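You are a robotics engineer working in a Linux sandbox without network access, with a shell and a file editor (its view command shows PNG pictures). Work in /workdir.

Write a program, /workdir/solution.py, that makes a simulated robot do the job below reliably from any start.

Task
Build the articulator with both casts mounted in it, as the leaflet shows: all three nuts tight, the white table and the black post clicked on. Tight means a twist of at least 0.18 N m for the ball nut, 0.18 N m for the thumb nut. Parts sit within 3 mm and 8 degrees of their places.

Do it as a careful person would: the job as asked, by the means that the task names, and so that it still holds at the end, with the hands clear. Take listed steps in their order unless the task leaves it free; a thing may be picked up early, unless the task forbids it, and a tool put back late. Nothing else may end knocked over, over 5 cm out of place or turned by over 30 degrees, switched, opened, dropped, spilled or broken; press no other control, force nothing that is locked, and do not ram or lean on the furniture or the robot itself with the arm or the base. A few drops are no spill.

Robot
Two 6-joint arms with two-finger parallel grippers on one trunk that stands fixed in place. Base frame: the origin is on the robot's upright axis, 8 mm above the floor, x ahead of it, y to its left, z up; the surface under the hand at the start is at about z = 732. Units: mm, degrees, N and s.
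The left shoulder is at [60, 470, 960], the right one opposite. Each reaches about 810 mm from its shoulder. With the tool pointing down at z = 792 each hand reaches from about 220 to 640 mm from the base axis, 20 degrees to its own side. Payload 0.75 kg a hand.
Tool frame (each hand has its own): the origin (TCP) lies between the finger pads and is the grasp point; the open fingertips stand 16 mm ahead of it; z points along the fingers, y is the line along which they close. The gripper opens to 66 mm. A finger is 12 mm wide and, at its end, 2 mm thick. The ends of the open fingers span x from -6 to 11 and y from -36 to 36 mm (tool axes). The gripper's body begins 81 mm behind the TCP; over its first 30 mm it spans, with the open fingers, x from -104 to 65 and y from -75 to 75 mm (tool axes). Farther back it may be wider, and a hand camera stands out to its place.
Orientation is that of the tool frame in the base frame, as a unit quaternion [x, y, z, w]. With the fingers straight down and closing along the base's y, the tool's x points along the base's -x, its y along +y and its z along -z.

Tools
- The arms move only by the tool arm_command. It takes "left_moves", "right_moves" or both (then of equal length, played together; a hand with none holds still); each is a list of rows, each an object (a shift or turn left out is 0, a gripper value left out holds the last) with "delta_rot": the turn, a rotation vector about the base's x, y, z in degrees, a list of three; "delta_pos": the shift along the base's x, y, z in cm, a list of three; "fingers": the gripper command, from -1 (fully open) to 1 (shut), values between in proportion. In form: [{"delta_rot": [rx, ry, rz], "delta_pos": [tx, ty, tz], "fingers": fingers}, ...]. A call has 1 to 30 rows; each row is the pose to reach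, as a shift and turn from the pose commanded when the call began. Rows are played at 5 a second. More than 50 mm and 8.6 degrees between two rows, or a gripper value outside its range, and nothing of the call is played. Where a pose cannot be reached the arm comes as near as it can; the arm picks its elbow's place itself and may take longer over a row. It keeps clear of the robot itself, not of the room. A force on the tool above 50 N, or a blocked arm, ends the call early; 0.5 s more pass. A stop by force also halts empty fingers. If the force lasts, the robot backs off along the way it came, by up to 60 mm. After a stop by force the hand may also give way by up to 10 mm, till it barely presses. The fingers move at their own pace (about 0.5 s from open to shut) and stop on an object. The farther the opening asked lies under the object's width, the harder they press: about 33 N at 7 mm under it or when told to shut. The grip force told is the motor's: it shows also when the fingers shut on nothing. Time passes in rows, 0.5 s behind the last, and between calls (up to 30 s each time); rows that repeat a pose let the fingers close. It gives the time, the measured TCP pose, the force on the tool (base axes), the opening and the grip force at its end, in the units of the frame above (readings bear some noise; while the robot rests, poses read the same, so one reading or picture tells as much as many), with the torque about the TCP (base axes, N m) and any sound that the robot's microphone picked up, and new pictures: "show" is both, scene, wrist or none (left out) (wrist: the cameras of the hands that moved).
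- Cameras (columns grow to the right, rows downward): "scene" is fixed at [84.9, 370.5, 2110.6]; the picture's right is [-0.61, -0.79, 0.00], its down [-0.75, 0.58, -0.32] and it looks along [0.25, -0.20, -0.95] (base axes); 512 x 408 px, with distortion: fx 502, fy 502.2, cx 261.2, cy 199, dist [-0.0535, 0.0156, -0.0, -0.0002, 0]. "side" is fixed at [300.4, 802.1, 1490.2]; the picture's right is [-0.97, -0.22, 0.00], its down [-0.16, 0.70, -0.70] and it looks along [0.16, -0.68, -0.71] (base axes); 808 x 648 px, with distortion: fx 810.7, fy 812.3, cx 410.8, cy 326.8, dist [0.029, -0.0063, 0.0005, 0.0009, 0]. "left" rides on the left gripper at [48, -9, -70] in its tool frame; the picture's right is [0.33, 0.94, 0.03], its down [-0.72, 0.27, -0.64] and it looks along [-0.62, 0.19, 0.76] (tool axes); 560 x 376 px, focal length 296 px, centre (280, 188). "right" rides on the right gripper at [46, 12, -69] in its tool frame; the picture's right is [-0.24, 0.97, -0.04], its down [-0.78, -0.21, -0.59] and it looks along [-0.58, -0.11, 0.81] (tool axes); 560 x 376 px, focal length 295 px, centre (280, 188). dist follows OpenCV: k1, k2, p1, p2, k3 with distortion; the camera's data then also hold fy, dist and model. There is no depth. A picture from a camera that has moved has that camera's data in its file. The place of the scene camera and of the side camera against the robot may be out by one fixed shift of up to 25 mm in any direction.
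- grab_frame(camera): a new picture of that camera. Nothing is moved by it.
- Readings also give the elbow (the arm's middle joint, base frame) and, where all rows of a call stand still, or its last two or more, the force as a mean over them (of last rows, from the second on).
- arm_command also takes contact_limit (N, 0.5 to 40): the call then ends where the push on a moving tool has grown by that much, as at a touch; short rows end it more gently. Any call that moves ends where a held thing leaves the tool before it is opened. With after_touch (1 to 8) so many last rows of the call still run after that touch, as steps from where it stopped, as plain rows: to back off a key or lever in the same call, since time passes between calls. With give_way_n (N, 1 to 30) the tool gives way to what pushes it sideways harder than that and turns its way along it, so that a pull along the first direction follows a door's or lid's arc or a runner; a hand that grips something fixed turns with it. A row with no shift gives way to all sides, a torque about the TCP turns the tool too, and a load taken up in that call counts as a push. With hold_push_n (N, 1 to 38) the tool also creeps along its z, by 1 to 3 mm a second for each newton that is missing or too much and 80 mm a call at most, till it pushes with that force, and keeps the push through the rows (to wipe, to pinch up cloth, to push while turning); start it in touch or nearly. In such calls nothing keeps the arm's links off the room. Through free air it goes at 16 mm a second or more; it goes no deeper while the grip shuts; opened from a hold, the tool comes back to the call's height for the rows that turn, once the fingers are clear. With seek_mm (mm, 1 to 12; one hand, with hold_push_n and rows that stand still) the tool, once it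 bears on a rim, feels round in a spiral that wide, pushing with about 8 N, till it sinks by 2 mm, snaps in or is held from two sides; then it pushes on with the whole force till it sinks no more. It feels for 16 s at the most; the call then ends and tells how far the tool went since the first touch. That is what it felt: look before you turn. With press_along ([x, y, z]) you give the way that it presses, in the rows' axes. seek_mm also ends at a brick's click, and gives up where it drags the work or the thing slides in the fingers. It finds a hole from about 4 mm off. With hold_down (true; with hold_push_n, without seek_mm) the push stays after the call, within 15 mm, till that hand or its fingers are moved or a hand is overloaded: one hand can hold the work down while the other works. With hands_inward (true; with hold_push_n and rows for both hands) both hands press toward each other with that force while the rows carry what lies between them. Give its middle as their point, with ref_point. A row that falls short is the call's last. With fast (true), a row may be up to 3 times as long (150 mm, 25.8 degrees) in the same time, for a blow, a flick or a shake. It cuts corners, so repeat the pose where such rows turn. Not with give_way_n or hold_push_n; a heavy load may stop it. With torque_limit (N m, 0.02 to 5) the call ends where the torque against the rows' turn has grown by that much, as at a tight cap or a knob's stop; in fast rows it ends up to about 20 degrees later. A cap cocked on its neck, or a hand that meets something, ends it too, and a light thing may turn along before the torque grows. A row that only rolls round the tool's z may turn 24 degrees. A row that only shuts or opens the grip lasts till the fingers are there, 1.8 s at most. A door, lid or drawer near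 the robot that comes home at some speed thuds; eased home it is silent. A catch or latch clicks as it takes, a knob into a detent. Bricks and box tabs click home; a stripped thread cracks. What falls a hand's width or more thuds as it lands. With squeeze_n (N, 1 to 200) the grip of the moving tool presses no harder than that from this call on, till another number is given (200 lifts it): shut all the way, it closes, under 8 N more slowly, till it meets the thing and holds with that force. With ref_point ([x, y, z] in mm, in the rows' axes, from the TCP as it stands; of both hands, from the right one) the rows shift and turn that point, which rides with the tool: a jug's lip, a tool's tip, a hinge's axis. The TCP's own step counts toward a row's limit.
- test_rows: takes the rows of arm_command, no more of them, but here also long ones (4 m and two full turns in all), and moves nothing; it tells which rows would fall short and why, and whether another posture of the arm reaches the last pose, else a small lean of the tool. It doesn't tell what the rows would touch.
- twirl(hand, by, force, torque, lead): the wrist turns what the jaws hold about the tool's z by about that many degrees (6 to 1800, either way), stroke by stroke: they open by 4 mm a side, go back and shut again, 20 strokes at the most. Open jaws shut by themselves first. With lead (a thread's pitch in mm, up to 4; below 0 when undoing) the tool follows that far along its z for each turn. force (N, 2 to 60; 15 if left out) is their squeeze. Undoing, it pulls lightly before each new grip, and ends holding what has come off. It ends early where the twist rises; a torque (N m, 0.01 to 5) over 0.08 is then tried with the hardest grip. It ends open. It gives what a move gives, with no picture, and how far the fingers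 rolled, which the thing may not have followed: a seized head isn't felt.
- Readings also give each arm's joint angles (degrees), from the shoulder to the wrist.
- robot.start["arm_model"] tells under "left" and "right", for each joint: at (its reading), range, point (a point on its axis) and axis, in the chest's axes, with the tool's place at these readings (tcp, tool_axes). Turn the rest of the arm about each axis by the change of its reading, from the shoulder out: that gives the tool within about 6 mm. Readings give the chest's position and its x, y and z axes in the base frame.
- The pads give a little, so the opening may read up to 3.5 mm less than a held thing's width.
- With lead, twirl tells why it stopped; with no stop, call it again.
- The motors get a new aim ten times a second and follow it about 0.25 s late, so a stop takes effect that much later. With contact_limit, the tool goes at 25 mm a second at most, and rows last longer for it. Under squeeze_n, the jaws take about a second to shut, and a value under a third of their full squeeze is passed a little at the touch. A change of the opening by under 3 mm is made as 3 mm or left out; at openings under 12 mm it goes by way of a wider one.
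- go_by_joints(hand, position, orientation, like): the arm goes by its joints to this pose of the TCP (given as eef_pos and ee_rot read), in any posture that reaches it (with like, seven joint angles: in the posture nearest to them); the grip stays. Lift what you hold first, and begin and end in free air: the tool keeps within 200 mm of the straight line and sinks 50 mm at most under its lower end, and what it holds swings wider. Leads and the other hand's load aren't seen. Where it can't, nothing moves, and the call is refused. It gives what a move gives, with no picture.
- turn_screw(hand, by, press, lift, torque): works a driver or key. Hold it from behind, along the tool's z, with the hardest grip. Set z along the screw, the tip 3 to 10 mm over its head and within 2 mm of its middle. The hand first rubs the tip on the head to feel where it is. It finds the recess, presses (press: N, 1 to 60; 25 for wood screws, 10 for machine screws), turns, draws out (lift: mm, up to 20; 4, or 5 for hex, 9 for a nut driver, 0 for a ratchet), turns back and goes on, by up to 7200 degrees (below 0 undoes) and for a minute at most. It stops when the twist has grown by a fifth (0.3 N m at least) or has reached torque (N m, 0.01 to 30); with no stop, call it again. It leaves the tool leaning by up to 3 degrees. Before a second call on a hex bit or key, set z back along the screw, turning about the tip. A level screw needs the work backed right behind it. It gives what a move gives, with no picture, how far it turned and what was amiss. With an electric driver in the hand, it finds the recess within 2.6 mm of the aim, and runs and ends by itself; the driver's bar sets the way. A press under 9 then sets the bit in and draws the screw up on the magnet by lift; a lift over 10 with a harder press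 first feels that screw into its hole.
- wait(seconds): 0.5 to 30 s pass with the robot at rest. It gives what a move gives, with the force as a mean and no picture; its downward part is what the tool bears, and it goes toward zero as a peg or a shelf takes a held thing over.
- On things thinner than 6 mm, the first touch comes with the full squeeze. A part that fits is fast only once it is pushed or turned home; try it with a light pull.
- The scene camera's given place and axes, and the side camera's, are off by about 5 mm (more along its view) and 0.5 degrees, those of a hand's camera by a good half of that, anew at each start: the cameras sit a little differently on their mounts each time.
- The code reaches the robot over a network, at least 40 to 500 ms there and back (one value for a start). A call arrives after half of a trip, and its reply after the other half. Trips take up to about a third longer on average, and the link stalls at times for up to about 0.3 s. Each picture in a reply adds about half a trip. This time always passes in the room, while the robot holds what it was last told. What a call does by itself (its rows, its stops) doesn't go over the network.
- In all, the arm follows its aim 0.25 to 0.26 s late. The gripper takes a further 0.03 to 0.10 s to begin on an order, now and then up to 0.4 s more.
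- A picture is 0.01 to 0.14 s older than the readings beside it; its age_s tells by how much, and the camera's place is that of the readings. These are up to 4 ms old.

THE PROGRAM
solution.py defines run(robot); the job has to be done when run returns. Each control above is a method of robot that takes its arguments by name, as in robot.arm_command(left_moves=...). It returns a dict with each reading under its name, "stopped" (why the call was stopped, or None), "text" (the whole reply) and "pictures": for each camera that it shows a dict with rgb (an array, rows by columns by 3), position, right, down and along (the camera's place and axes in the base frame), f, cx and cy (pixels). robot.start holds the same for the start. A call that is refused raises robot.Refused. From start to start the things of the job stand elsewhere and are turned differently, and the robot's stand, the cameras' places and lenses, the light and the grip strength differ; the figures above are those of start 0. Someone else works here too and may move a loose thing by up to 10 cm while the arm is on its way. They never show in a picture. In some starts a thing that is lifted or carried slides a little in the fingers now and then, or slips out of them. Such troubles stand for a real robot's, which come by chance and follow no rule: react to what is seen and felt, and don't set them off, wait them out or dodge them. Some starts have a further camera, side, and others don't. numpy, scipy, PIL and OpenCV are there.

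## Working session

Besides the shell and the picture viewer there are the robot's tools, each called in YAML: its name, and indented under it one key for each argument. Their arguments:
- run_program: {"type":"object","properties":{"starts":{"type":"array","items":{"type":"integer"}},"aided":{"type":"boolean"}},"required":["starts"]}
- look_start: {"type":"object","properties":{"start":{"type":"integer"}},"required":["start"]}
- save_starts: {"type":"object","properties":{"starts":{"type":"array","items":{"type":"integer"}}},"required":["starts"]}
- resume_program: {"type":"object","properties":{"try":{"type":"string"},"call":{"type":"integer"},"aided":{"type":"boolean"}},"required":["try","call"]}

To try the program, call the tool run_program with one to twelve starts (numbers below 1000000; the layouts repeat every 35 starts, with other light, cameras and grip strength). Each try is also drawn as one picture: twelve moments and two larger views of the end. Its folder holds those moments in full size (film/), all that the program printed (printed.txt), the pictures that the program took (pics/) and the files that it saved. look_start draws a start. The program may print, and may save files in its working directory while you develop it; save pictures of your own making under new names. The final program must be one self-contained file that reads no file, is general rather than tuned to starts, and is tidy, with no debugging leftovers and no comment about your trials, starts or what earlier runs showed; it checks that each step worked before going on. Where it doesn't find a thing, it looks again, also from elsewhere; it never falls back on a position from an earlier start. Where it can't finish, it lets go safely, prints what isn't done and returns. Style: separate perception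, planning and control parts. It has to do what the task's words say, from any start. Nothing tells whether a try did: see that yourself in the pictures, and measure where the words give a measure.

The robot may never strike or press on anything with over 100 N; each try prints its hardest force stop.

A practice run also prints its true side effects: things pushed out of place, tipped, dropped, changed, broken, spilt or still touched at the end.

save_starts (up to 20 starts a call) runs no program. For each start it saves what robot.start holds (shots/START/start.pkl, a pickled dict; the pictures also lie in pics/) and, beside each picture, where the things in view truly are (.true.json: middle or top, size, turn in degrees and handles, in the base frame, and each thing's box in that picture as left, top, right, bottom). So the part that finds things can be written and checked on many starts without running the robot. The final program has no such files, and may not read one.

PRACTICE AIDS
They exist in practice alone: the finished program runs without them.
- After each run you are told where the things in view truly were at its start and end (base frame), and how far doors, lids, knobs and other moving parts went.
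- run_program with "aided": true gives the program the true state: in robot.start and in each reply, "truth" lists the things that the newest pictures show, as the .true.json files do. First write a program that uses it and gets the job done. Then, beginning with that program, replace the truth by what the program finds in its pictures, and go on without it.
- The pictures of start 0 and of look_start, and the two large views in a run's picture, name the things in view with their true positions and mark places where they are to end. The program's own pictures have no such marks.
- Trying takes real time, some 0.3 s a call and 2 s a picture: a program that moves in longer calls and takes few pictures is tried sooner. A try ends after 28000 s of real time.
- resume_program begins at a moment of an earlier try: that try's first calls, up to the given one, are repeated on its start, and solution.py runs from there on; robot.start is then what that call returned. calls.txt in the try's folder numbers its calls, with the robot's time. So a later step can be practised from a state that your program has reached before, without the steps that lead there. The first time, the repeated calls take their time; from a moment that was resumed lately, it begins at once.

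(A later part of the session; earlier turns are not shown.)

```bash
cd /workdir && cat src/3_fit.py src/4_belief.py
```

```text
# ======================================================================================
# Perception
# ======================================================================================

# Colours as lightness, redness and yellowness relative to the bench's, each with its spread.
TINTS = {"bench": ((-0.05, 0.0, 0.0), (0.25, 0.035, 0.035)), "shade": ((-0.55, 0.0, 0.0), (0.2, 0.04, 0.04)),
         "floor": ((-0.1, 0.2, 0.06), (0.35, 0.05, 0.07)), "teal": ((-0.55, -0.55, -0.36), (0.4, 0.17, 0.12)),
         "navy": ((-0.64, -0.11, -0.4), (0.25, 0.09, 0.12)), "sky": ((-0.1, -0.1, -0.2), (0.25, 0.08, 0.07)),
         "black": ((-1.15, 0.09, -0.03), (0.28, 0.06, 0.055)), "steel": ((0.0, 0.1, -0.045), (0.3, 0.045, 0.035)),
         "white": ((0.42, 0.11, 0.0), (0.22, 0.05, 0.05)), "gold": ((-0.4, 0.33, 0.9), (0.5, 0.14, 0.35)),
         "yellow": ((-0.02, 0.24, 0.48), (0.25, 0.08, 0.16)), "red": ((-0.6, 1.15, 0.57), (0.27, 0.28, 0.28)),
         "pink": ((-0.05, 0.73, 0.2), (0.2, 0.14, 0.14))}


def colour_of(rgb):
    red, green, blue = np.moveaxis(np.log(rgb + 10), -1, 0)
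    return np.stack([(red + green + blue) / 3, red - green, (red + green) / 2 - blue], axis=-1)


class View:
    """One picture of a hand camera, prepared for finding edges and colours."""

    def __init__(self, picture):
        self.image = cv2.GaussianBlur(np.asarray(picture["rgb"], np.float32), (0, 0), 0.6)
        self.focal = picture["f"]
        self.centre = np.array([picture["cx"], picture["cy"]]) - 0.5
        self.size = np.array(self.image.shape[1::-1])
        tones = np.log(cv2.GaussianBlur(self.image, (0, 0), 0.7) + 25)
        across, down = (cv2.Sobel(tones, -1, *order, scale=0.125) for order in ((1, 0), (0, 1)))
        xx, xy, yy = (cv2.transform(a * b, np.ones((1, 3))) for a, b in ((across, across), (across, down), (down, down)))
        self.grain = cv2.merge([xx - yy, 2 * xy]) / (xx + yy + 0.05 ** 2)[..., None]
        self.soft_grain = cv2.GaussianBlur(self.grain, (0, 0), 1.6)
        self.tints = None

    def tint(self, names, bench_colour):
        """How likely each pixel has one of these tints. A hole is a small spot darker than its rim."""
        if self.tints is None:
            colours = colour_of(self.image) - bench_colour
            odds = [(1 + cv2.transform((colours - np.float32(mean)) ** 2, 1 / np.square([width])) / 6) ** -5
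                    for mean, width in TINTS.values()]
            self.tints = dict(zip(TINTS, np.uint8(255 * np.array(odds) / (sum(odds) + 0.003))))
            rims = cv2.morphologyEx(colours[..., 0], cv2.MORPH_CLOSE, np.ones((21, 21)))
            self.tints["hole"] = np.uint8(255 * np.clip(1.6 * (rims - colours[..., 0]) - 0.3, 0, 1))
        return sum(self.tints[name] / np.float32(255) for name in names)

    def silhouette(self, shape, place):
        mask = np.zeros(self.image.shape[:2], np.uint8)
        for solid in shape.solids:
            corners = carry(place, solid.corners)
            if corners[:, 2].max() > 10:
                cv2.fillConvexPoly(mask, cv2.convexHull(np.int32(8 * self.project(corners))), 1, shift=3)
        return mask

    def project(self, points):
        return self.focal * points[..., :2] / np.maximum(points[..., 2:], 1.0) + self.centre

    def contains(self, pixels, margin=3):
        return np.all((pixels > margin) & (pixels < self.size - 1 - margin), axis=-1)

    @staticmethod
    def read(layer, pixels):
        return cv2.remap(layer, pixels.astype(np.float32), None, cv2.INTER_LINEAR, borderMode=cv2.BORDER_REPLICATE)


def hidden(points, screens):
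    """Which points (camera axes) lie behind one of the screens, each a shape, its place and a margin."""
    result = np.zeros(len(points), bool)
    for shape, place, margin in screens:
        back = invert(place)
        local = carry(back, points)
        for solid in shape.solids:
            result |= solid.hides(local, back[:3, 3], margin)
    return result


class Contour:
    """The edge samples of a shape that show in a view, and how they move when the shape does."""

    def __init__(self, view, shape, place, scale, screens=()):
        sized = place @ np.diag([scale, scale, scale, 1.0])
        weights = shape.weights_from(invert(place)[:3, 3] / scale)
        index = np.flatnonzero(weights)
        points = carry(sized, shape.points[index])
        bare = ~hidden(points, [(shape, sized, -0.05)])
        index, points = index[bare], points[bare]
        worth = weights[index] * np.linalg.norm(shape.steps[index], axis=1)
        shown = (points[:, 2] > 20) & view.contains(view.project(points))
        shown[shown] = ~hidden(points[shown], screens)
        self.share = worth[shown].sum() / max(worth.sum(), 1e-9)
        self.view, self.index, self.kinds = view, index[shown], weights[index[shown]]
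        self.points, self.steps = scale * shape.points[self.index], scale * shape.steps[self.index]
        self.move_to(place)

    def move_to(self, place):
        seen = carry(place, self.points)
        self.pixels = self.view.project(seen)
        lens = np.zeros((len(seen), 2, 3))
        lens[:, 0, 0] = lens[:, 1, 1] = 1
        lens[:, :, 2] = -seen[:, :2] / seen[:, 2:]
        by_shift = (self.view.focal / seen[:, 2])[:, None, None] * lens @ place[:3, :3]
        self.motion = np.concatenate([by_shift, np.cross(self.points[:, None], by_shift)], axis=2)
        steps = np.einsum("nij,nj->ni", by_shift, self.steps)
        self.weights = self.kinds * np.linalg.norm(steps, axis=1)
        self.tangents = unit(steps)
        self.normals = self.tangents[:, ::-1] * (1, -1)

    def search(self, covariance, random):
        """The likely twist that lays the contour best on the picture's edges, and its score."""
        pick = np.searchsorted(np.cumsum(self.weights), (np.arange(110) + 0.5) / 110 * self.weights.sum())
        x, y = self.normals[pick].T
        wanted = (np.column_stack([x * x - y * y, 2 * x * y]).ravel() / len(pick)).astype(np.float32)
        root = np.linalg.cholesky(covariance + 1e-10 * np.eye(6))
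        ways, reach, axes = np.linalg.svd(self.motion[pick].reshape(-1, 6) @ root, full_matrices=False)
        ways, reach = (ways * reach).T, reach / np.sqrt(len(pick))
        count = int(np.clip(3 * np.prod(np.maximum(1, 1.6 * reach)), 30, 5000))
        tries = random.uniform(-2.7, 2.7, (count, 6)) * np.minimum(1, reach)
        tries[0] = 0
        for layer, keep, step in ((self.view.soft_grain, 12, 1.2), (self.view.grain, 5, 0.6), (self.view.grain, 1, 0.0)):
            pixels = self.pixels[pick] + (tries @ ways).reshape(len(tries), -1, 2)
            scores = self.view.read(layer, pixels).reshape(len(tries), -1) @ wanted - 0.004 * np.sum(tries ** 2, axis=1)
            best = tries[np.argsort(-scores)[:keep]]
            jitter = random.normal(size=(40, len(best), 6)) * np.minimum(step / (reach + 1e-9), reach)
            tries = np.vstack([best, *(best + jitter)])
        return root @ axes.T @ best[0], scores.max()

    def measure(self, window):
        """The distance from each sample to the nearest clear edge across it, and how clear that edge is."""
        offsets = np.arange(-5.0, 5.01, 0.5)
        line = self.pixels[:, None] + offsets[:, None] * self.normals[:, None]
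        colours = sum(self.view.read(self.view.image, line + k * self.tangents[:, None]) for k in (-1, 0, 1)) / 3
        slopes = np.linalg.norm(colours[:, 3:] - colours[:, :-3], axis=2) / 1.5
        middle, offsets = slopes[:, 1:-1], offsets[1:-4] + 0.75
        contrast = middle / (colours.mean(axis=(1, 2))[:, None] + 25)
        peaks = (middle >= slopes[:, :-2]) & (middle > slopes[:, 2:])
        rows = np.arange(len(line))
        best = np.argmax(peaks * contrast / (contrast + 0.1) * np.exp(-0.5 * (offsets / window) ** 2), axis=1)
        before, top, after = slopes[rows, best], slopes[rows, best + 1], slopes[rows, best + 2]
        gaps = offsets[best] + 0.25 * np.clip((after - before) / np.maximum(2 * top - before - after, 1e-6), -1, 1)
        contrast = contrast[rows, best] * peaks[rows, best]
        return gaps, contrast ** 2 / (contrast ** 2 + 0.04 ** 2)


@dataclass
class Fit:
    """A shape's place in a camera's axes, as one picture shows it."""

    place: np.ndarray
    information: np.ndarray
    pull: np.ndarray
    quality: float
    share: float


def fit_shape(view, shape, place, covariance, scale, screens, random):
    """Lays a shape's edges on the picture's, starting from a place that is known to within `covariance`."""
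    contour = Contour(view, shape, place, scale, screens)
    if contour.weights.sum() < 15:
        return None
    twist = contour.search(covariance, random)[0]
    found = place @ from_twist(twist)
    if np.abs(contour.motion @ twist).max() > 3:
        contour = Contour(view, shape, found, scale, screens)
        if contour.weights.sum() < 15:
            return None
    prior = np.linalg.inv(covariance + 1e-10 * np.eye(6))
    for window in (2.0, 1.4, 1.0, 0.8):
        contour.move_to(found)
        gaps, clear = contour.measure(window + 0.4)
        agree = clear / (1 + (gaps / window) ** 2) ** 2
        slopes = np.einsum("ni,nij->nj", contour.normals, contour.motion)
        weighted = slopes.T * contour.weights * agree * 0.5
        information, pull = weighted @ slopes, weighted @ gaps
        twist = to_twist(invert(place) @ found)
        found = found @ from_twist(np.linalg.solve(information + prior, pull - prior @ twist))
    return Fit(found, information, pull + information @ twist, np.average(agree, weights=contour.weights), contour.share)


class Belief:
    """A Kalman filter over the kit's size and a tree of frames: arms, cameras, bench and parts."""

    def __init__(self):
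        self.scale = 1.0
        self.covariance = np.array([[0.025 ** 2]])
        self.links = []

    def enrol(self, link, deviations):
        first = len(self.covariance)
        self.covariance = block_diag(self.covariance, np.diag(np.square(deviations)))
        self.links.append(link)
        return slice(first, len(self.covariance))

    def snapshot(self):
        return self.scale, self.covariance.copy(), [dict(vars(link)) for link in self.links]

    def restore(self, snapshot):
        self.scale, self.covariance = snapshot[0], snapshot[1].copy()
        for link, state in zip(self.links, snapshot[2]):
            vars(link).update(state)

    def loosen(self, link, deviations, about=np.eye(4)):
        """Allows for a frame having moved, along and about the axes of a place in it."""
        ways = adjoint(about) * deviations
        self.covariance[link.span, link.span] += ways @ ways.T

    def restart(self, link, parent, local, deviations, about=np.eye(4)):
        link.parent, link.local = parent, local
        self.covariance[link.span] = 0
        self.covariance[:, link.span] = 0
        self.loosen(link, deviations, about)

    def fade(self, link, memory, deviations):
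        """Lets a small error that changes with the posture keep only a share of its value."""
        link.local = from_twist(memory * to_twist(link.local))
        self.covariance[link.span] *= memory
        self.covariance[:, link.span] *= memory
        self.loosen(link, deviations * np.sqrt(1 - memory ** 2))

    def relation(self, base, link):
        """The place of one frame in another, and how its twist depends on the unknowns."""
        slopes = np.zeros((6, len(self.covariance)))
        place = link.place(slopes, 1)
        return invert(base.place(slopes, -1)) @ place, adjoint(invert(place)) @ slopes

    def appearance(self, camera, link):
        """Like relation, for a picture, in which a bigger part looks like a nearer one."""
        place, slopes = self.relation(camera, link)
        slopes[:3, 0] = -place[:3, 3] @ place[:3, :3]
        return place, slopes

    def doubt(self, slopes):
        return slopes @ self.covariance @ slopes.T

    def hand_over(self, link, parent):
        """From now on the frame moves with another parent."""
        link.local, slopes = self.relation(parent, link)
        link.parent = parent
        change = np.eye(len(self.covariance))
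        change[link.span] = slopes
        self.covariance = change @ self.covariance @ change.T

    def correct(self, slopes, information, pull):
        """Takes in a measurement, given as its information matrix and that matrix times its residual."""
        shared = self.covariance @ slopes.T
        gain = shared @ np.linalg.inv(np.eye(len(slopes)) + information @ slopes @ shared)
        self.covariance = self.covariance - gain @ information @ shared.T
        self.covariance = (self.covariance + self.covariance.T) / 2
        change = gain @ pull
        self.scale *= 1 + change[0]
        for link in self.links:
            link.nudge(change[link.span])

    def assume(self, base, link, twist, deviations):
        """Takes in that a frame lies a twist away from where it is believed to lie in another."""
        information = np.diag(1 / np.square(deviations))
        self.correct(self.relation(base, link)[1], information, information @ twist)


class Link:
    """A frame with an uncertain place in its parent's."""

    def __init__(self, belief, parent, local, deviations):
        self.parent, self.local = parent, local
        self.span = belief.enrol(self, deviations)

    def place(self, slopes=None, sign=1):
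        """The place in the base frame. Adds to `slopes` how it moves with the unknowns."""
        place = self.local if self.parent is None else self.parent.place(slopes, sign) @ self.local
        if slopes is not None:
            slopes[:, self.span] += sign * adjoint(place)
        return place

    def nudge(self, change):
        self.local = self.local @ from_twist(change)


class ArmLink:
    """A tool frame behind joints that read wrong by an offset, and by some play in the way they last turned."""

    OFFSET = (0.5, 0.5, 0.5, 2.0, 2.0, 2.3)
    PLAY = (0.05, 0.05, 0.05, 0.12, 0.12, 0.12)

    def __init__(self, belief, side):
        self.side = side
        self.stand = Link(belief, None, pose(None, SHOULDER[side]), spread(1.0, 0.15))
        self.joints, self.ways, self.errors = np.zeros(6), np.zeros(6), np.zeros(12)
        self.span = belief.enrol(self, self.OFFSET + self.PLAY)

    @property
    def misreading(self):
        return self.errors[:6] + self.errors[6:] * self.ways

    def place(self, slopes=None, sign=1):
        stand = self.stand.place(slopes, sign) @ pose(None, -SHOULDER[self.side])
        place, points, axes = chain(self.side, self.joints + self.misreading)
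        if slopes is not None:
            screws = np.radians(np.hstack([np.cross(points, axes), axes]).T)
            slopes[:, self.span] += sign * np.hstack([screws, screws * self.ways])
        return stand @ place

    def nudge(self, change):
        self.errors = self.errors + change
```

```bash
cd /workdir && cat src/5_world.py
```

```text
def tool_reading(reply, side):
    return pose(Rotation.from_quat(reply[f"{side}_ee_rot"]).as_matrix(), reply[f"{side}_eef_pos"])


def joint_reading(reply, side):
    """The joint angles, which are told to a tenth of a degree only, refined by the tool's told position."""
    joints = np.delete(np.array(reply[f"{side}_joint angles"], float), 2)
    if side == "left":
        joints *= (-1, 1, 1, -1, 1, -1)
    tool, points, axes = chain(side, joints)
    slopes = np.radians(np.cross(axes, tool[:3, 3] - points).T)
    return joints + slopes.T @ np.linalg.solve(slopes @ slopes.T + 10 * np.eye(3), reply[f"{side}_eef_pos"] - tool[:3, 3])


def camera_reading(picture):
    left, _, right = np.linalg.svd(np.array([picture["right"], picture["down"], picture["along"]], float).T)
    return pose(left @ right, picture["position"])


class Part(Link):
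    """A thing of the job, with its believed place."""

    def __init__(self, belief, kind):
        super().__init__(belief, None, np.eye(4), np.zeros(6))
        self.kind, self.shape = kind, kind.shape


@dataclass
class Shot:
    """A hand camera's picture with the posture it was taken in."""

    side: str
    view: View
    joints: np.ndarray
    ways: np.ndarray
    opening: float


class Hand:
    """Where one gripper and its camera truly are."""

    SLOP = spread(0.3, 0.07)

    def __init__(self, belief, side, start):
        self.belief, self.side = belief, side
        self.arm = ArmLink(belief, side)
        self.tool = Link(belief, self.arm, np.eye(4), self.SLOP)
        mount = invert(tool_reading(start, side)) @ camera_reading(start["pictures"][side])
        self.camera = Link(belief, self.tool, mount, spread((2.5, 2.5, 4.0), 0.3))
        self.opening, self.bench_colour = FULL_OPENING, None

    def take_posture(self, joints, ways, opening):
        moved = np.abs((joints - self.arm.joints) / (20, 20, 30, 40, 40, 120)).sum()
        if moved:
            self.belief.fade(self.tool, 0.95 * np.exp(-moved), self.SLOP)
        self.arm.joints, self.arm.ways, self.opening = joints, ways, opening

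    def joints_for(self, tool):
        """The joint readings at which the tool truly has this pose."""
        stand = self.arm.stand.place() @ pose(None, -SHOULDER[self.side])
        return inverse(self.side, invert(stand) @ tool @ invert(self.tool.local)) - self.arm.misreading

    def tool_at(self, joints):
        return self.arm.stand.place() @ pose(None, -SHOULDER[self.side]) @ forward(self.side, joints + self.arm.misreading)

    def finger_screens(self):
        return [(shape, invert(self.camera.local) @ shift(y=side * self.opening / 2), 0.7)
                for side, shape in FINGERS.items()]


KIT = (FRAME, RED_PLATE, YELLOW_CAST, WAX, ARM, STAND, PIN, BLACK_PLATE, BLUE_CAST, CROSS_BAR, BALL_NUT, BALL_NUT,
       TABLE, THUMB_NUT, POST, COLUMN, COLUMN)  # the most striking first


class World:
    """What is known of the bench, the parts and the hands."""

    def __init__(self, start):
        self.belief = Belief()
        self.random = np.random.default_rng(0)
        self.hands = {side: Hand(self.belief, side, start) for side in SHOULDER}
        self.bench = Link(self.belief, None, shift(z=738.0), spread((0, 0, 9.0), 0))
        self.kit = [Part(self.belief, kind) for kind in KIT]

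    @property
    def parts(self):
        """The parts whose place is known."""
        return [part for part in self.kit if part.parent]

    def part(self, kind):
        return next(part for part in self.kit if part.kind is kind)

    @property
    def scale(self):
        return self.belief.scale

    @property
    def bench_height(self):
        return self.bench.local[2, 3]

    def sized(self, place):
        return place @ np.diag([self.scale] * 3 + [1.0])

    def recall(self, shot):
        """Puts the hand that took a shot back into that posture, and returns it."""
        hand = self.hands[shot.side]
        hand.take_posture(shot.joints, shot.ways, shot.opening)
        return hand

    def absorb(self, camera, link, fit, centre, radius, blur=0.0009):
        """Corrects the belief by a fit, allowing for edges that show a little off their true place."""
        place, slopes = self.belief.appearance(camera, link)
        if not isinstance(link, Part):
            slopes[:, 0] = 0
        ray = centre - invert(place)[:3, 3]
        blur = blur * np.linalg.norm(ray)
        floor = block_diag(blur ** 2 * (np.eye(3) + np.outer(ray, ray) / radius ** 2), (1.5 * blur / radius) ** 2 * np.eye(3))
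        about = adjoint(pose(None, centre))
        damping = np.linalg.inv(np.eye(6) + fit.information @ about @ floor @ about.T)
        self.belief.correct(slopes, damping @ fit.information, damping @ fit.pull)

    def see_fingers(self, shot):
        """Finds the camera's seat on the hand from the fingers in its picture."""
        hand = self.recall(shot)
        both = Shape([Solid(solid.corners + (0, side * shot.opening / 2, 0), outline=solid.outline)
                      for side, shape in FINGERS.items() for solid in shape.solids])
        place, slopes = self.belief.relation(hand.camera, hand.tool)
        fit = fit_shape(shot.view, both, place, self.belief.doubt(slopes), 1.0, [], self.random)
        if fit and fit.quality > 0.55:
            self.absorb(hand.camera, hand.tool, fit, np.zeros(3), shot.opening / 2)
        return fit

    def screens(self, hand, part):
        back = invert(hand.camera.place())
        middle = carry(back @ part.place(), part.shape.centre)
        screens = hand.finger_screens()
        for other in self.parts:
            place = back @ self.sized(other.place())
            aside = np.linalg.norm(np.cross(carry(place, other.shape.centre), unit(middle)))
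            if other is not part and aside < other.shape.radius + part.shape.radius:
                screens.append((other.shape, place, -0.3))
        return screens

    def match(self, shot, part, slack=spread(0.3, 0.3)):
        """Fits a part to a shot near its believed place, without changing the belief."""
        hand = self.recall(shot)
        place, slopes = self.belief.appearance(hand.camera, part)
        middle = carry(place, part.shape.centre)
        if middle[2] < 30 or not shot.view.contains(shot.view.project(middle), -part.shape.radius * 250 / middle[2]):
            return None
        covariance = self.belief.doubt(slopes) + np.diag(slack ** 2)
        return fit_shape(shot.view, part.shape, place, covariance, self.scale, self.screens(hand, part), self.random)

    def likeness(self, shot, part, place):
        """How much more of a part's colours there is inside its outline than around it."""
        hand, view = self.hands[shot.side], shot.view
        inside = view.silhouette(part.kind.patch, self.sized(place))
        around = cv2.dilate(inside, np.ones((9, 9))) - cv2.dilate(inside, np.ones((3, 3)))
        shown = sum(view.silhouette(*screen[:2]) for screen in self.screens(hand, part) if screen[0] is not STAND.shape) == 0
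        tint = view.tint(part.kind.tints, hand.bench_colour)
        within, without = (tint[(mask > 0) & shown].sum() / max(mask[shown].sum(), 0.3 * mask.sum(), 1) for mask in (inside, around))
        return within - without

    def see(self, shot, part, least_share=0.3, least_likeness=None):
        """Corrects the belief by what a shot shows of a part.

        Returns the evidence that the part is there: negative if it is missing, 0 if it cannot show."""
        fit = self.match(shot, part)
        if fit is None or fit.share < least_share:
            return 0.0
        evidence = fit.quality - 0.42
        if least_likeness is not None and part.kind is not PIN:
            likeness = self.likeness(shot, part, fit.place) - least_likeness
            evidence = min(evidence, likeness) if min(evidence, likeness) < 0 else evidence + 0.3 * likeness
        if evidence > 0:
            radius = self.scale * np.ptp(part.shape.corners[:, 0]) / 2
            self.absorb(self.hands[shot.side].camera, part, fit, self.scale * part.shape.centre, radius,
                        0.004 if part.kind is STAND else 0.0009)
        return fit.share * evidence
```

```bash
cd /workdir && cat src/6_find.py src/8_control.py
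```

```text
WORK_AREA = np.array([[170.0, -600.0], [790.0, 570.0]])
RACK_HEIGHT = 15.5  # the wax, the cross bar and the upper arm come on racks


def level_grid(area, step):
    return np.stack(np.meshgrid(*[np.arange(*ends, step) for ends in area.T], [0.0], indexing="ij"), axis=-1)[:, :, 0]


def resting(shape, rotation, spot, scale):
    """The place of a shape that is turned so and rests with its middle over a spot."""
    turned = scale * shape.corners @ rotation.T
    return pose(rotation, spot - (*(scale * rotation @ shape.centre)[:2], turned[:, 2].min() * (rotation[2, 2] < 0.99)))


class Finder:
    """Finds parts whose place is not known: colours propose places, and edges confirm one of them."""

    def __init__(self, world):
        self.world = world

    def open_pixels(self, shot):
        """Where in a shot neither a finger nor a known part shows."""
        world, hand = self.world, self.world.recall(shot)
        back = invert(hand.camera.place())
        mask = cv2.dilate(sum(shot.view.silhouette(*screen[:2]) for screen in hand.finger_screens()), np.ones((9, 9)))
        for part in world.parts:
            if part.kind is not STAND:
                mask |= shot.view.silhouette(part.shape, back @ world.sized(part.place()))
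        return np.float32(cv2.dilate(mask, np.ones((5, 5))) == 0)

    def tint_map(self, shots, tints, points):
        """Whether points (bench axes) show these tints in the shots: from -0.5 to 0.5, and 0 where unseen."""
        votes, weights = 0.0, 0.3
        for shot in shots:
            hand = self.world.recall(shot)
            seen = cv2.transform(np.float32(points), (invert(hand.camera.place()) @ self.world.bench.place())[:3])
            pixels = shot.view.project(seen)
            tint, shown = cv2.split(shot.view.read(cv2.merge([shot.view.tint(tints, hand.bench_colour),
                                                              self.open_pixels(shot)]), pixels))
            shown = shown * shot.view.contains(pixels) * (seen[..., 2] > 20) / (0.5 + (seen[..., 2] / 500) ** 2)
            votes, weights = votes + shown * (tint - 0.5), weights + shown
        return np.float32(votes / weights)

    def learn_bench_colour(self, shots):
        for side, hand in self.world.hands.items():
            points = carry(self.world.bench.place(), level_grid(np.array([[300, -500], [600, 500]]), 10.0))
            samples = []
            for shot in (shot for shot in shots if shot.side == side):
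                pixels = shot.view.project(carry(invert(self.world.recall(shot).camera.place()), points))
                shown = shot.view.contains(pixels) & (shot.view.read(self.open_pixels(shot), pixels) > 0.9)
                samples.append(shot.view.read(shot.view.image, pixels)[shown])
            hand.bench_colour = np.median(colour_of(np.vstack(samples)), axis=0)

    def support(self, points):
        """The height of the stand's plate at the points that lie over it, else 0."""
        stand = self.world.part(STAND)
        if not stand.parent:
            return np.zeros(points.shape[:-1])
        corner = stand.shape.solids[0].corners.max(0)
        return corner[2] * np.all(np.abs(carry(invert(stand.local), points)[..., :2]) < corner[:2], axis=-1)

    def propose(self, kind, shots, area, posture, height):
        """The likeliest places (bench axes) for a part in this posture, in groups that differ by yaw alone."""
        scale, step = self.world.scale, np.clip(kind.patch.radius / 12, 1.5, 4.0)
        rest = self.world.sized(resting(kind.shape, posture, np.zeros(3), scale))
        solids = [carry(rest, solid.corners) for solid in kind.patch.solids]
        widest = max(solids, key=lambda corners: np.ptp(corners[:, 0]) * np.ptp(corners[:, 1]))
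        spots = level_grid(area, step)
        spots[..., 2] = self.support(spots) if height is None else height
        tints = self.tint_map(shots, kind.tints, spots + UP * (widest[:, 2].max() - 0.3 * np.ptp(widest[:, 2])))
        half = int(scale * kind.patch.radius / step) + 5
        yaws = np.arange(0, max(kind.period, 1) if abs(posture[2, 2]) > 0.99 else 360, 10 if kind.shape.radius > 60 else 15)
        scores = []
        for yaw in yaws:
            inside = np.zeros((2 * half + 1,) * 2, np.float32)
            for corners in solids:
                outline = np.int32(8 * ((corners @ rot_z(yaw).T)[:, 1::-1] / step + half))
                cv2.fillConvexPoly(inside, cv2.convexHull(outline), 1, shift=3)
            around = cv2.dilate(inside, cv2.getStructuringElement(cv2.MORPH_ELLIPSE, (7, 7))) - inside
            scores.append(cv2.filter2D(tints, -1, inside / inside.sum() - around / around.sum(), borderType=cv2.BORDER_CONSTANT))
        best, groups = np.max(scores, axis=0), []
        while len(groups) < 4 and best.max() > 0.12:
            cell = np.unravel_index(best.argmax(), best.shape)
            groups.append([resting(kind.shape, rot_z(yaw) @ posture, spots[cell], scale)
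                           for yaw, score in zip(yaws, scores) if score[cell] > best[cell] - 0.1])
            best[(np.linalg.norm(spots - spots[cell], axis=-1) < 0.4 * kind.shape.radius) | (best < 0.5 * best[cell])] = 0
        return groups

    def choose(self, part, places, shots, loose, enough=0.25):
        """Believes the part to be at that one of the places where the shots show it best, if they show it at all."""
        world, belief = self.world, self.world.belief
        before = belief.snapshot()
        best = enough, before
        for place in places:
            level = pose(place[:3, :3].T, world.scale * part.shape.centre * (1, 1, place[2, 2] < 0.99))
            size = 1.5 + part.shape.radius / 40
            belief.restart(part, world.bench, place, spread((size, size, 0.05 + loose), (loose, loose, 5.0)), level)
            evidence = sum(world.see(shot, part, 0.4, 0.15) for shot in sorted(shots, key=lambda shot: -self.outlook(shot, part)))
            if evidence > best[0]:
                best = evidence, belief.snapshot()
            belief.restore(before)
        belief.restore(best[1])
        return best[0] * (best[1] is not before)

    def outlook(self, shot, part):
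        """The share of a part's corners that lie in a shot, clear of the fingers."""
        hand = self.world.hands[shot.side]
        corners = carry(invert(forward(shot.side, shot.joints + hand.arm.errors[:6]) @ hand.camera.local) @ part.place(),
                        part.shape.corners[::4])
        return np.mean(shot.view.contains(shot.view.project(corners), 10) & ~hidden(corners, hand.finger_screens()))

    def find(self, part, shots, area=WORK_AREA, postures=(np.eye(3),), heights=(None,)):
        part.parent = None
        batches = [shots] if self.world.parts else [[shot] for shot in shots]
        places = [place for batch, posture, height in product(batches, postures, heights)
                  for group in self.propose(part.kind, batch, area, posture, height)[:4 if len(batches) == 1 else 1]
                  for place in group]
        return self.choose(part, places, shots, 3.0 if any(heights) else 0.0)

    def find_kit(self, shots):
        """Looks for all parts that are not found yet, as they lie at the start."""
        world = self.world
        for part in world.kit:
            if part.parent:
                continue
            if part.kind is PIN:
                stand = world.part(STAND)
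                if stand.parent:
                    self.choose(part, [stand.local @ shift(*stand.shape.solids[1].centre[:2], 8.4)], shots, 1.0, -1.0)
            else:
                part.ev = self.find(part, shots, postures=[rot_y(90 * (part.kind is POST))],
                          heights=[RACK_HEIGHT if part.kind in (WAX, CROSS_BAR, ARM) else None])


def disc(radius):
    return cv2.getStructuringElement(cv2.MORPH_ELLIPSE, (2 * radius + 1,) * 2)


class BenchMap:
    """Where the bench is bare, and what stands on it or near it besides the parts."""

    STEP = 2.5
    ROBOT_FOOT = block(200, 900, 700, 843, -25)

    def __init__(self, finder, shots):
        self.world = finder.world
        self.spots = level_grid(WORK_AREA, self.STEP)
        bare = np.uint8(finder.tint_map(shots, ("bench", "shade"), self.spots) > 0.02)
        racks = np.uint8(finder.tint_map(shots, ("teal",), self.spots + 10 * UP) > 0.02)
        paper = finder.tint_map(shots, ("white", "steel", "floor"), self.spots)
        self.solids = [self.ROBOT_FOOT, *self.find_leaflet(bare, paper)]
        perched = [part for part in self.world.parts if part.kind in (WAX, CROSS_BAR, ARM)]
        standing = self.footprints({part: part.place() for part in self.world.parts if part not in perched})
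        covered = self.footprints({part: part.place() for part in perched})
        racks = cv2.morphologyEx(racks & ~cv2.dilate(standing, disc(3)), cv2.MORPH_OPEN, disc(1))
        racks = cv2.morphologyEx(racks | covered, cv2.MORPH_CLOSE, disc(3))
        self.bare = cv2.morphologyEx(bare | cv2.dilate(standing, disc(2)), cv2.MORPH_CLOSE, disc(4)) & ~racks
        tall = (1 - cv2.morphologyEx(self.bare | racks, cv2.MORPH_CLOSE, disc(6))) * (self.spots[..., 0] > 520)
        for leaflet in self.solids[1:]:
            tall &= ~cv2.dilate(self.draw([leaflet.corners]), disc(4))
        tall = np.minimum(15 * tall + 2 * self.STEP * cv2.distanceTransform(tall, cv2.DIST_L2, 3), 160)
        self.heights = np.maximum(np.float32(RACK_HEIGHT * racks), tall)
        self.broad_heights = cv2.dilate(self.heights, disc(7))

    def find_leaflet(self, bare, paper):
        """The wedge under the leaflet, which leans back from a long straight edge of paper on the bench."""
        foot = self.spots[2:-2][(paper[4:] > 0.05) & (bare[:-4] > 0)]
        foot = foot[(np.abs(foot[:, 0] - 620) < 140) & (np.abs(foot[:, 1]) < 380)]
        bins = np.arange(300.0, 900.0, 2.0)
        votes = [(counts.max(), yaw, bins[counts.argmax()] + 1) for yaw in np.arange(-30, 30, 0.5)
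                 for counts in [np.convolve(np.histogram(foot @ rot_z(yaw)[:, 0], bins)[0], np.ones(3), "same")]]
        count, yaw, distance = max(votes)
        if count < 40:
            return []
        points = self.spots @ rot_z(yaw)
        strip = np.abs(points[..., 0] - distance - 9) < 6
        order = np.argsort(points[strip][:, 1])
        along, total = points[strip][order, 1], np.cumsum(1 - 2.0 * bare[strip][order] * (paper[strip][order] < 0.05))
        middle = np.searchsorted(along, np.median([y for x, y, _ in foot @ rot_z(yaw) if abs(x - distance) < 4]))
        ends = along[total[:middle + 1].argmin()], along[middle + total[middle:].argmax()]
        corners = [(distance + back, y, z) for y in ends for back, z in ((0, 0), (150, 0), (150, 275))]
        return [Solid(carry(self.world.bench.place() @ pose(rot_z(yaw)), np.array(corners)))]

    def cells(self, points):
        return (points[..., 1::-1] - WORK_AREA[0, ::-1]) / self.STEP

    def read(self, layer, points):
        column, row = np.moveaxis(np.clip(np.rint(self.cells(points)), 0, np.array(layer.shape[::-1]) - 1).astype(int), -1, 0)
        return layer[row, column]

    def draw(self, bodies):
        mask = np.zeros(self.spots.shape[:2], np.uint8)
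        for corners in bodies:
            cv2.fillConvexPoly(mask, cv2.convexHull(np.int32(8 * self.cells(corners))), 1, shift=3)
        return mask

    def footprints(self, layout):
        return self.draw(carry(self.world.sized(place), solid.corners)
                         for part, place in layout.items() for solid in part.shape.solids)

    def room(self, layout):
        """For each spot, how far the bare bench reaches around it."""
        free = cv2.copyMakeBorder((self.bare & ~self.footprints(layout))[1:-1, 1:-1], 1, 1, 1, 1, cv2.BORDER_CONSTANT)
        return self.STEP * cv2.distanceTransform(free, cv2.DIST_L2, 5)

# ======================================================================================
# Control
# ======================================================================================

class Trouble(Exception):
    """A step did not come off as it should."""


class Arm:
    """Drives one arm. Its joints are soft and stick, so each aim leads its joint by a learnt angle."""

    LINK_WEIGHTS = (7.8, 7.4, 8.3)  # N: upper arm, forearm, hand
    SAG = np.array([0.0, 0.145, 0.105, 0.65, 0.35, 0.0])  # degrees for each N m of the arm's own weight
    SOFTNESS = np.array([0.6, 0.6, 0.4, 2.7, 1.3, 3.0])  # degrees for each N m of a load
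    STICTION = np.array([0.15, 0.6, 0.18, 0.14, 0.18, 0.19])  # degrees
    LIFT = np.array([0.0, -0.2, 0.0, 0.0, 0.0, 0.0])  # degrees: the shoulder rubs harder on its way up
    NEGLIGIBLE = np.array([0.012, 0.03, 0.02, 0.04, 0.04, 0.12])  # degrees

    def __init__(self, robot, hand):
        self.robot, self.hand, self.side, self.partner = robot, hand, hand.side, None
        self.joints = joint_reading(robot.start, self.side)
        self.ways = np.zeros(6)
        self.learnt = {way: np.zeros(6) for way in (-1, 1)}
        self.aim = self.joints + self.lead(self.joints, self.ways)
        self.take_reply(robot.start)

    @property
    def tool(self):
        self.hand.take_posture(self.joints, self.ways, self.opening)
        return self.hand.tool.place()

    def take_reply(self, reply):
        joints = joint_reading(reply, self.side)
        self.ways = np.where(np.abs(joints - self.joints) > 0.2, np.sign(joints - self.joints), self.ways)
        self.reply, self.joints, self.opening = reply, joints, reply[f"{self.side}_gripper_width"]
        self.hand.take_posture(self.joints, self.ways, self.opening)

    def weight_torques(self, joints):
        tool, points, axes = chain(self.side, joints)
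        centres = (points[1] + points[2]) / 2, (points[2] + points[3]) / 2, carry(tool, np.array([-5.0, 0, -105.0]))
        torques = np.zeros(6)
        for weight, centre, count in zip(self.LINK_WEIGHTS, centres, (2, 3, 6)):
            torques[:count] -= weight * np.cross(axes, centre - points)[:count, 2] / 1000
        return torques

    def lead(self, joints, ways):
        """How far the aim has to lie from the joints to turn them these ways, or to leave them at rest."""
        weight = self.weight_torques(joints)
        learnt = ((1 + ways) * self.learnt[1] + (1 - ways) * self.learnt[-1]) / 2
        return ways * (self.STICTION + 0.06 * np.abs(weight)) - self.SAG * weight + self.LIFT + learnt

    def thrust(self, joints, force, point):
        """The lead with which the joints push a point that rides with the tool straight down."""
        tool, points, axes = chain(self.side, joints)
        levers = -np.cross(axes, carry(tool, point) - points)[:, 2] / 1000
        return self.lead(joints, np.array([0, 1, 1, 0, 0, 0]) * min(1.0, force / 5)) + 0.48 * self.SOFTNESS * force * levers

    def slack_aim(self):
        """The aim with which the arm stays where it is and presses on nothing. A stop leaves it so."""
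        return self.joints - self.SAG * self.weight_torques(self.joints)

    def rows_between(self, first, last, speed):
        step = to_twist(invert(forward(self.side, first)) @ forward(self.side, last))
        turn = max(np.degrees(np.linalg.norm(step[3:])), abs(last[5] - first[5]))
        count = int(max(np.linalg.norm(step[:3]) / 49, turn / 8.5) / speed) + 1
        if count == 1:
            return [last]
        aims = np.linspace(first, last, count + 1 + count // 8)
        return [row for pair in zip(aims, aims[1:]) for row in self.rows_between(*pair, speed)]

    def play(self, aims, opening=None, **options):
        """Sends the aims, with as many rows between them as the robot's limits ask for."""
        speed = 2.5 if options.get("fast") else 1
        rows = [row for pair in zip([self.aim, *aims], aims) for row in self.rows_between(*pair, speed)]
        grip = {} if opening is None else {"fingers": float(np.clip(1 - 2 * opening / FULL_OPENING, -1, 1))}
        show = options.pop("show", "none")
        while rows:
            batch, rows = rows[:30], rows[30:]
            origin = forward(self.side, self.aim)
            moves = [dict(delta_pos=((tool[:3, 3] - origin[:3, 3]) / 10).tolist(),
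                          delta_rot=np.degrees(to_twist(pose(tool[:3, :3] @ origin[:3, :3].T))[3:]).tolist(), **grip)
                     for tool in (forward(self.side, aim) for aim in batch)]
            reply = self.robot.arm_command(**{f"{self.side}_moves": moves}, show="none" if rows else show, **options)
            for arm in (self, self.partner):
                arm.take_reply(reply)
                if reply["stopped"]:
                    arm.aim = arm.slack_aim()
            if reply["stopped"]:
                return False
            self.aim = batch[-1]
        return True

    def follow(self, path, free=True, rest=2, **options):
        """Takes the joints along a path. In free air, it learns the lead from where they end."""
        start, aims = self.joints, []
        for before, joints in zip([start, *path], path):
            ways = np.sign(joints - before) * (np.abs(joints - before) > self.NEGLIGIBLE)
            aims.append(joints + self.lead(joints, ways))
        if not self.play(aims + aims[-1:] * rest, **options):
            raise Trouble(f"the {self.side} arm was stopped: {self.reply['stopped']}")
        if free and rest:
            for way, learnt in self.learnt.items():
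                learnt += np.where(ways == way, 0.25, 0.08 * np.abs(ways)) * (path[-1] - self.joints)
                np.clip(learnt, -1.0, 1.0, out=learnt)

    def joints_for(self, tool):
        joints = self.hand.joints_for(tool)
        if joints[2] < 20 or joints[1] > 69.5 or joints[4] > 125.5 or abs(joints[5]) > 174:
            raise Trouble(f"the {self.side} arm cannot reach that far")
        return joints

    def line(self, goal, step):
        start = self.tool
        twist = to_twist(invert(start) @ goal)
        count = int(max(np.linalg.norm(twist[:3]) / step, np.degrees(np.linalg.norm(twist[3:])) / 7.5)) + 1
        return [self.joints_for(start @ from_twist(twist * k / count)) for k in range(1, count + 1)]

    def move(self, goal, step=20.0, **options):
        """Takes the tool along a straight line."""
        self.follow(self.line(goal, step), **options)

    def miss(self, goal, point):
        """How far a point that rides with the tool is from where it should be."""
        return carry(self.tool, point) - carry(goal, point)

    def settle(self, goal, point, tolerance, tries=6):
        """Brings a point that rides with the tool right over its place."""
        for _ in range(tries):
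            miss = self.miss(goal, point)
            if np.linalg.norm(miss[:2]) < tolerance and abs(miss[2]) < 0.5 + 2 * tolerance:
                break
            self.move(goal)

    def shot(self):
        """A picture from where the arm rests."""
        if self.side not in (self.reply.get("pictures") or {}):
            self.play([self.aim], show="wrist")
        return Shot(self.side, View(self.reply["pictures"][self.side]), self.joints, self.ways, self.opening)
```

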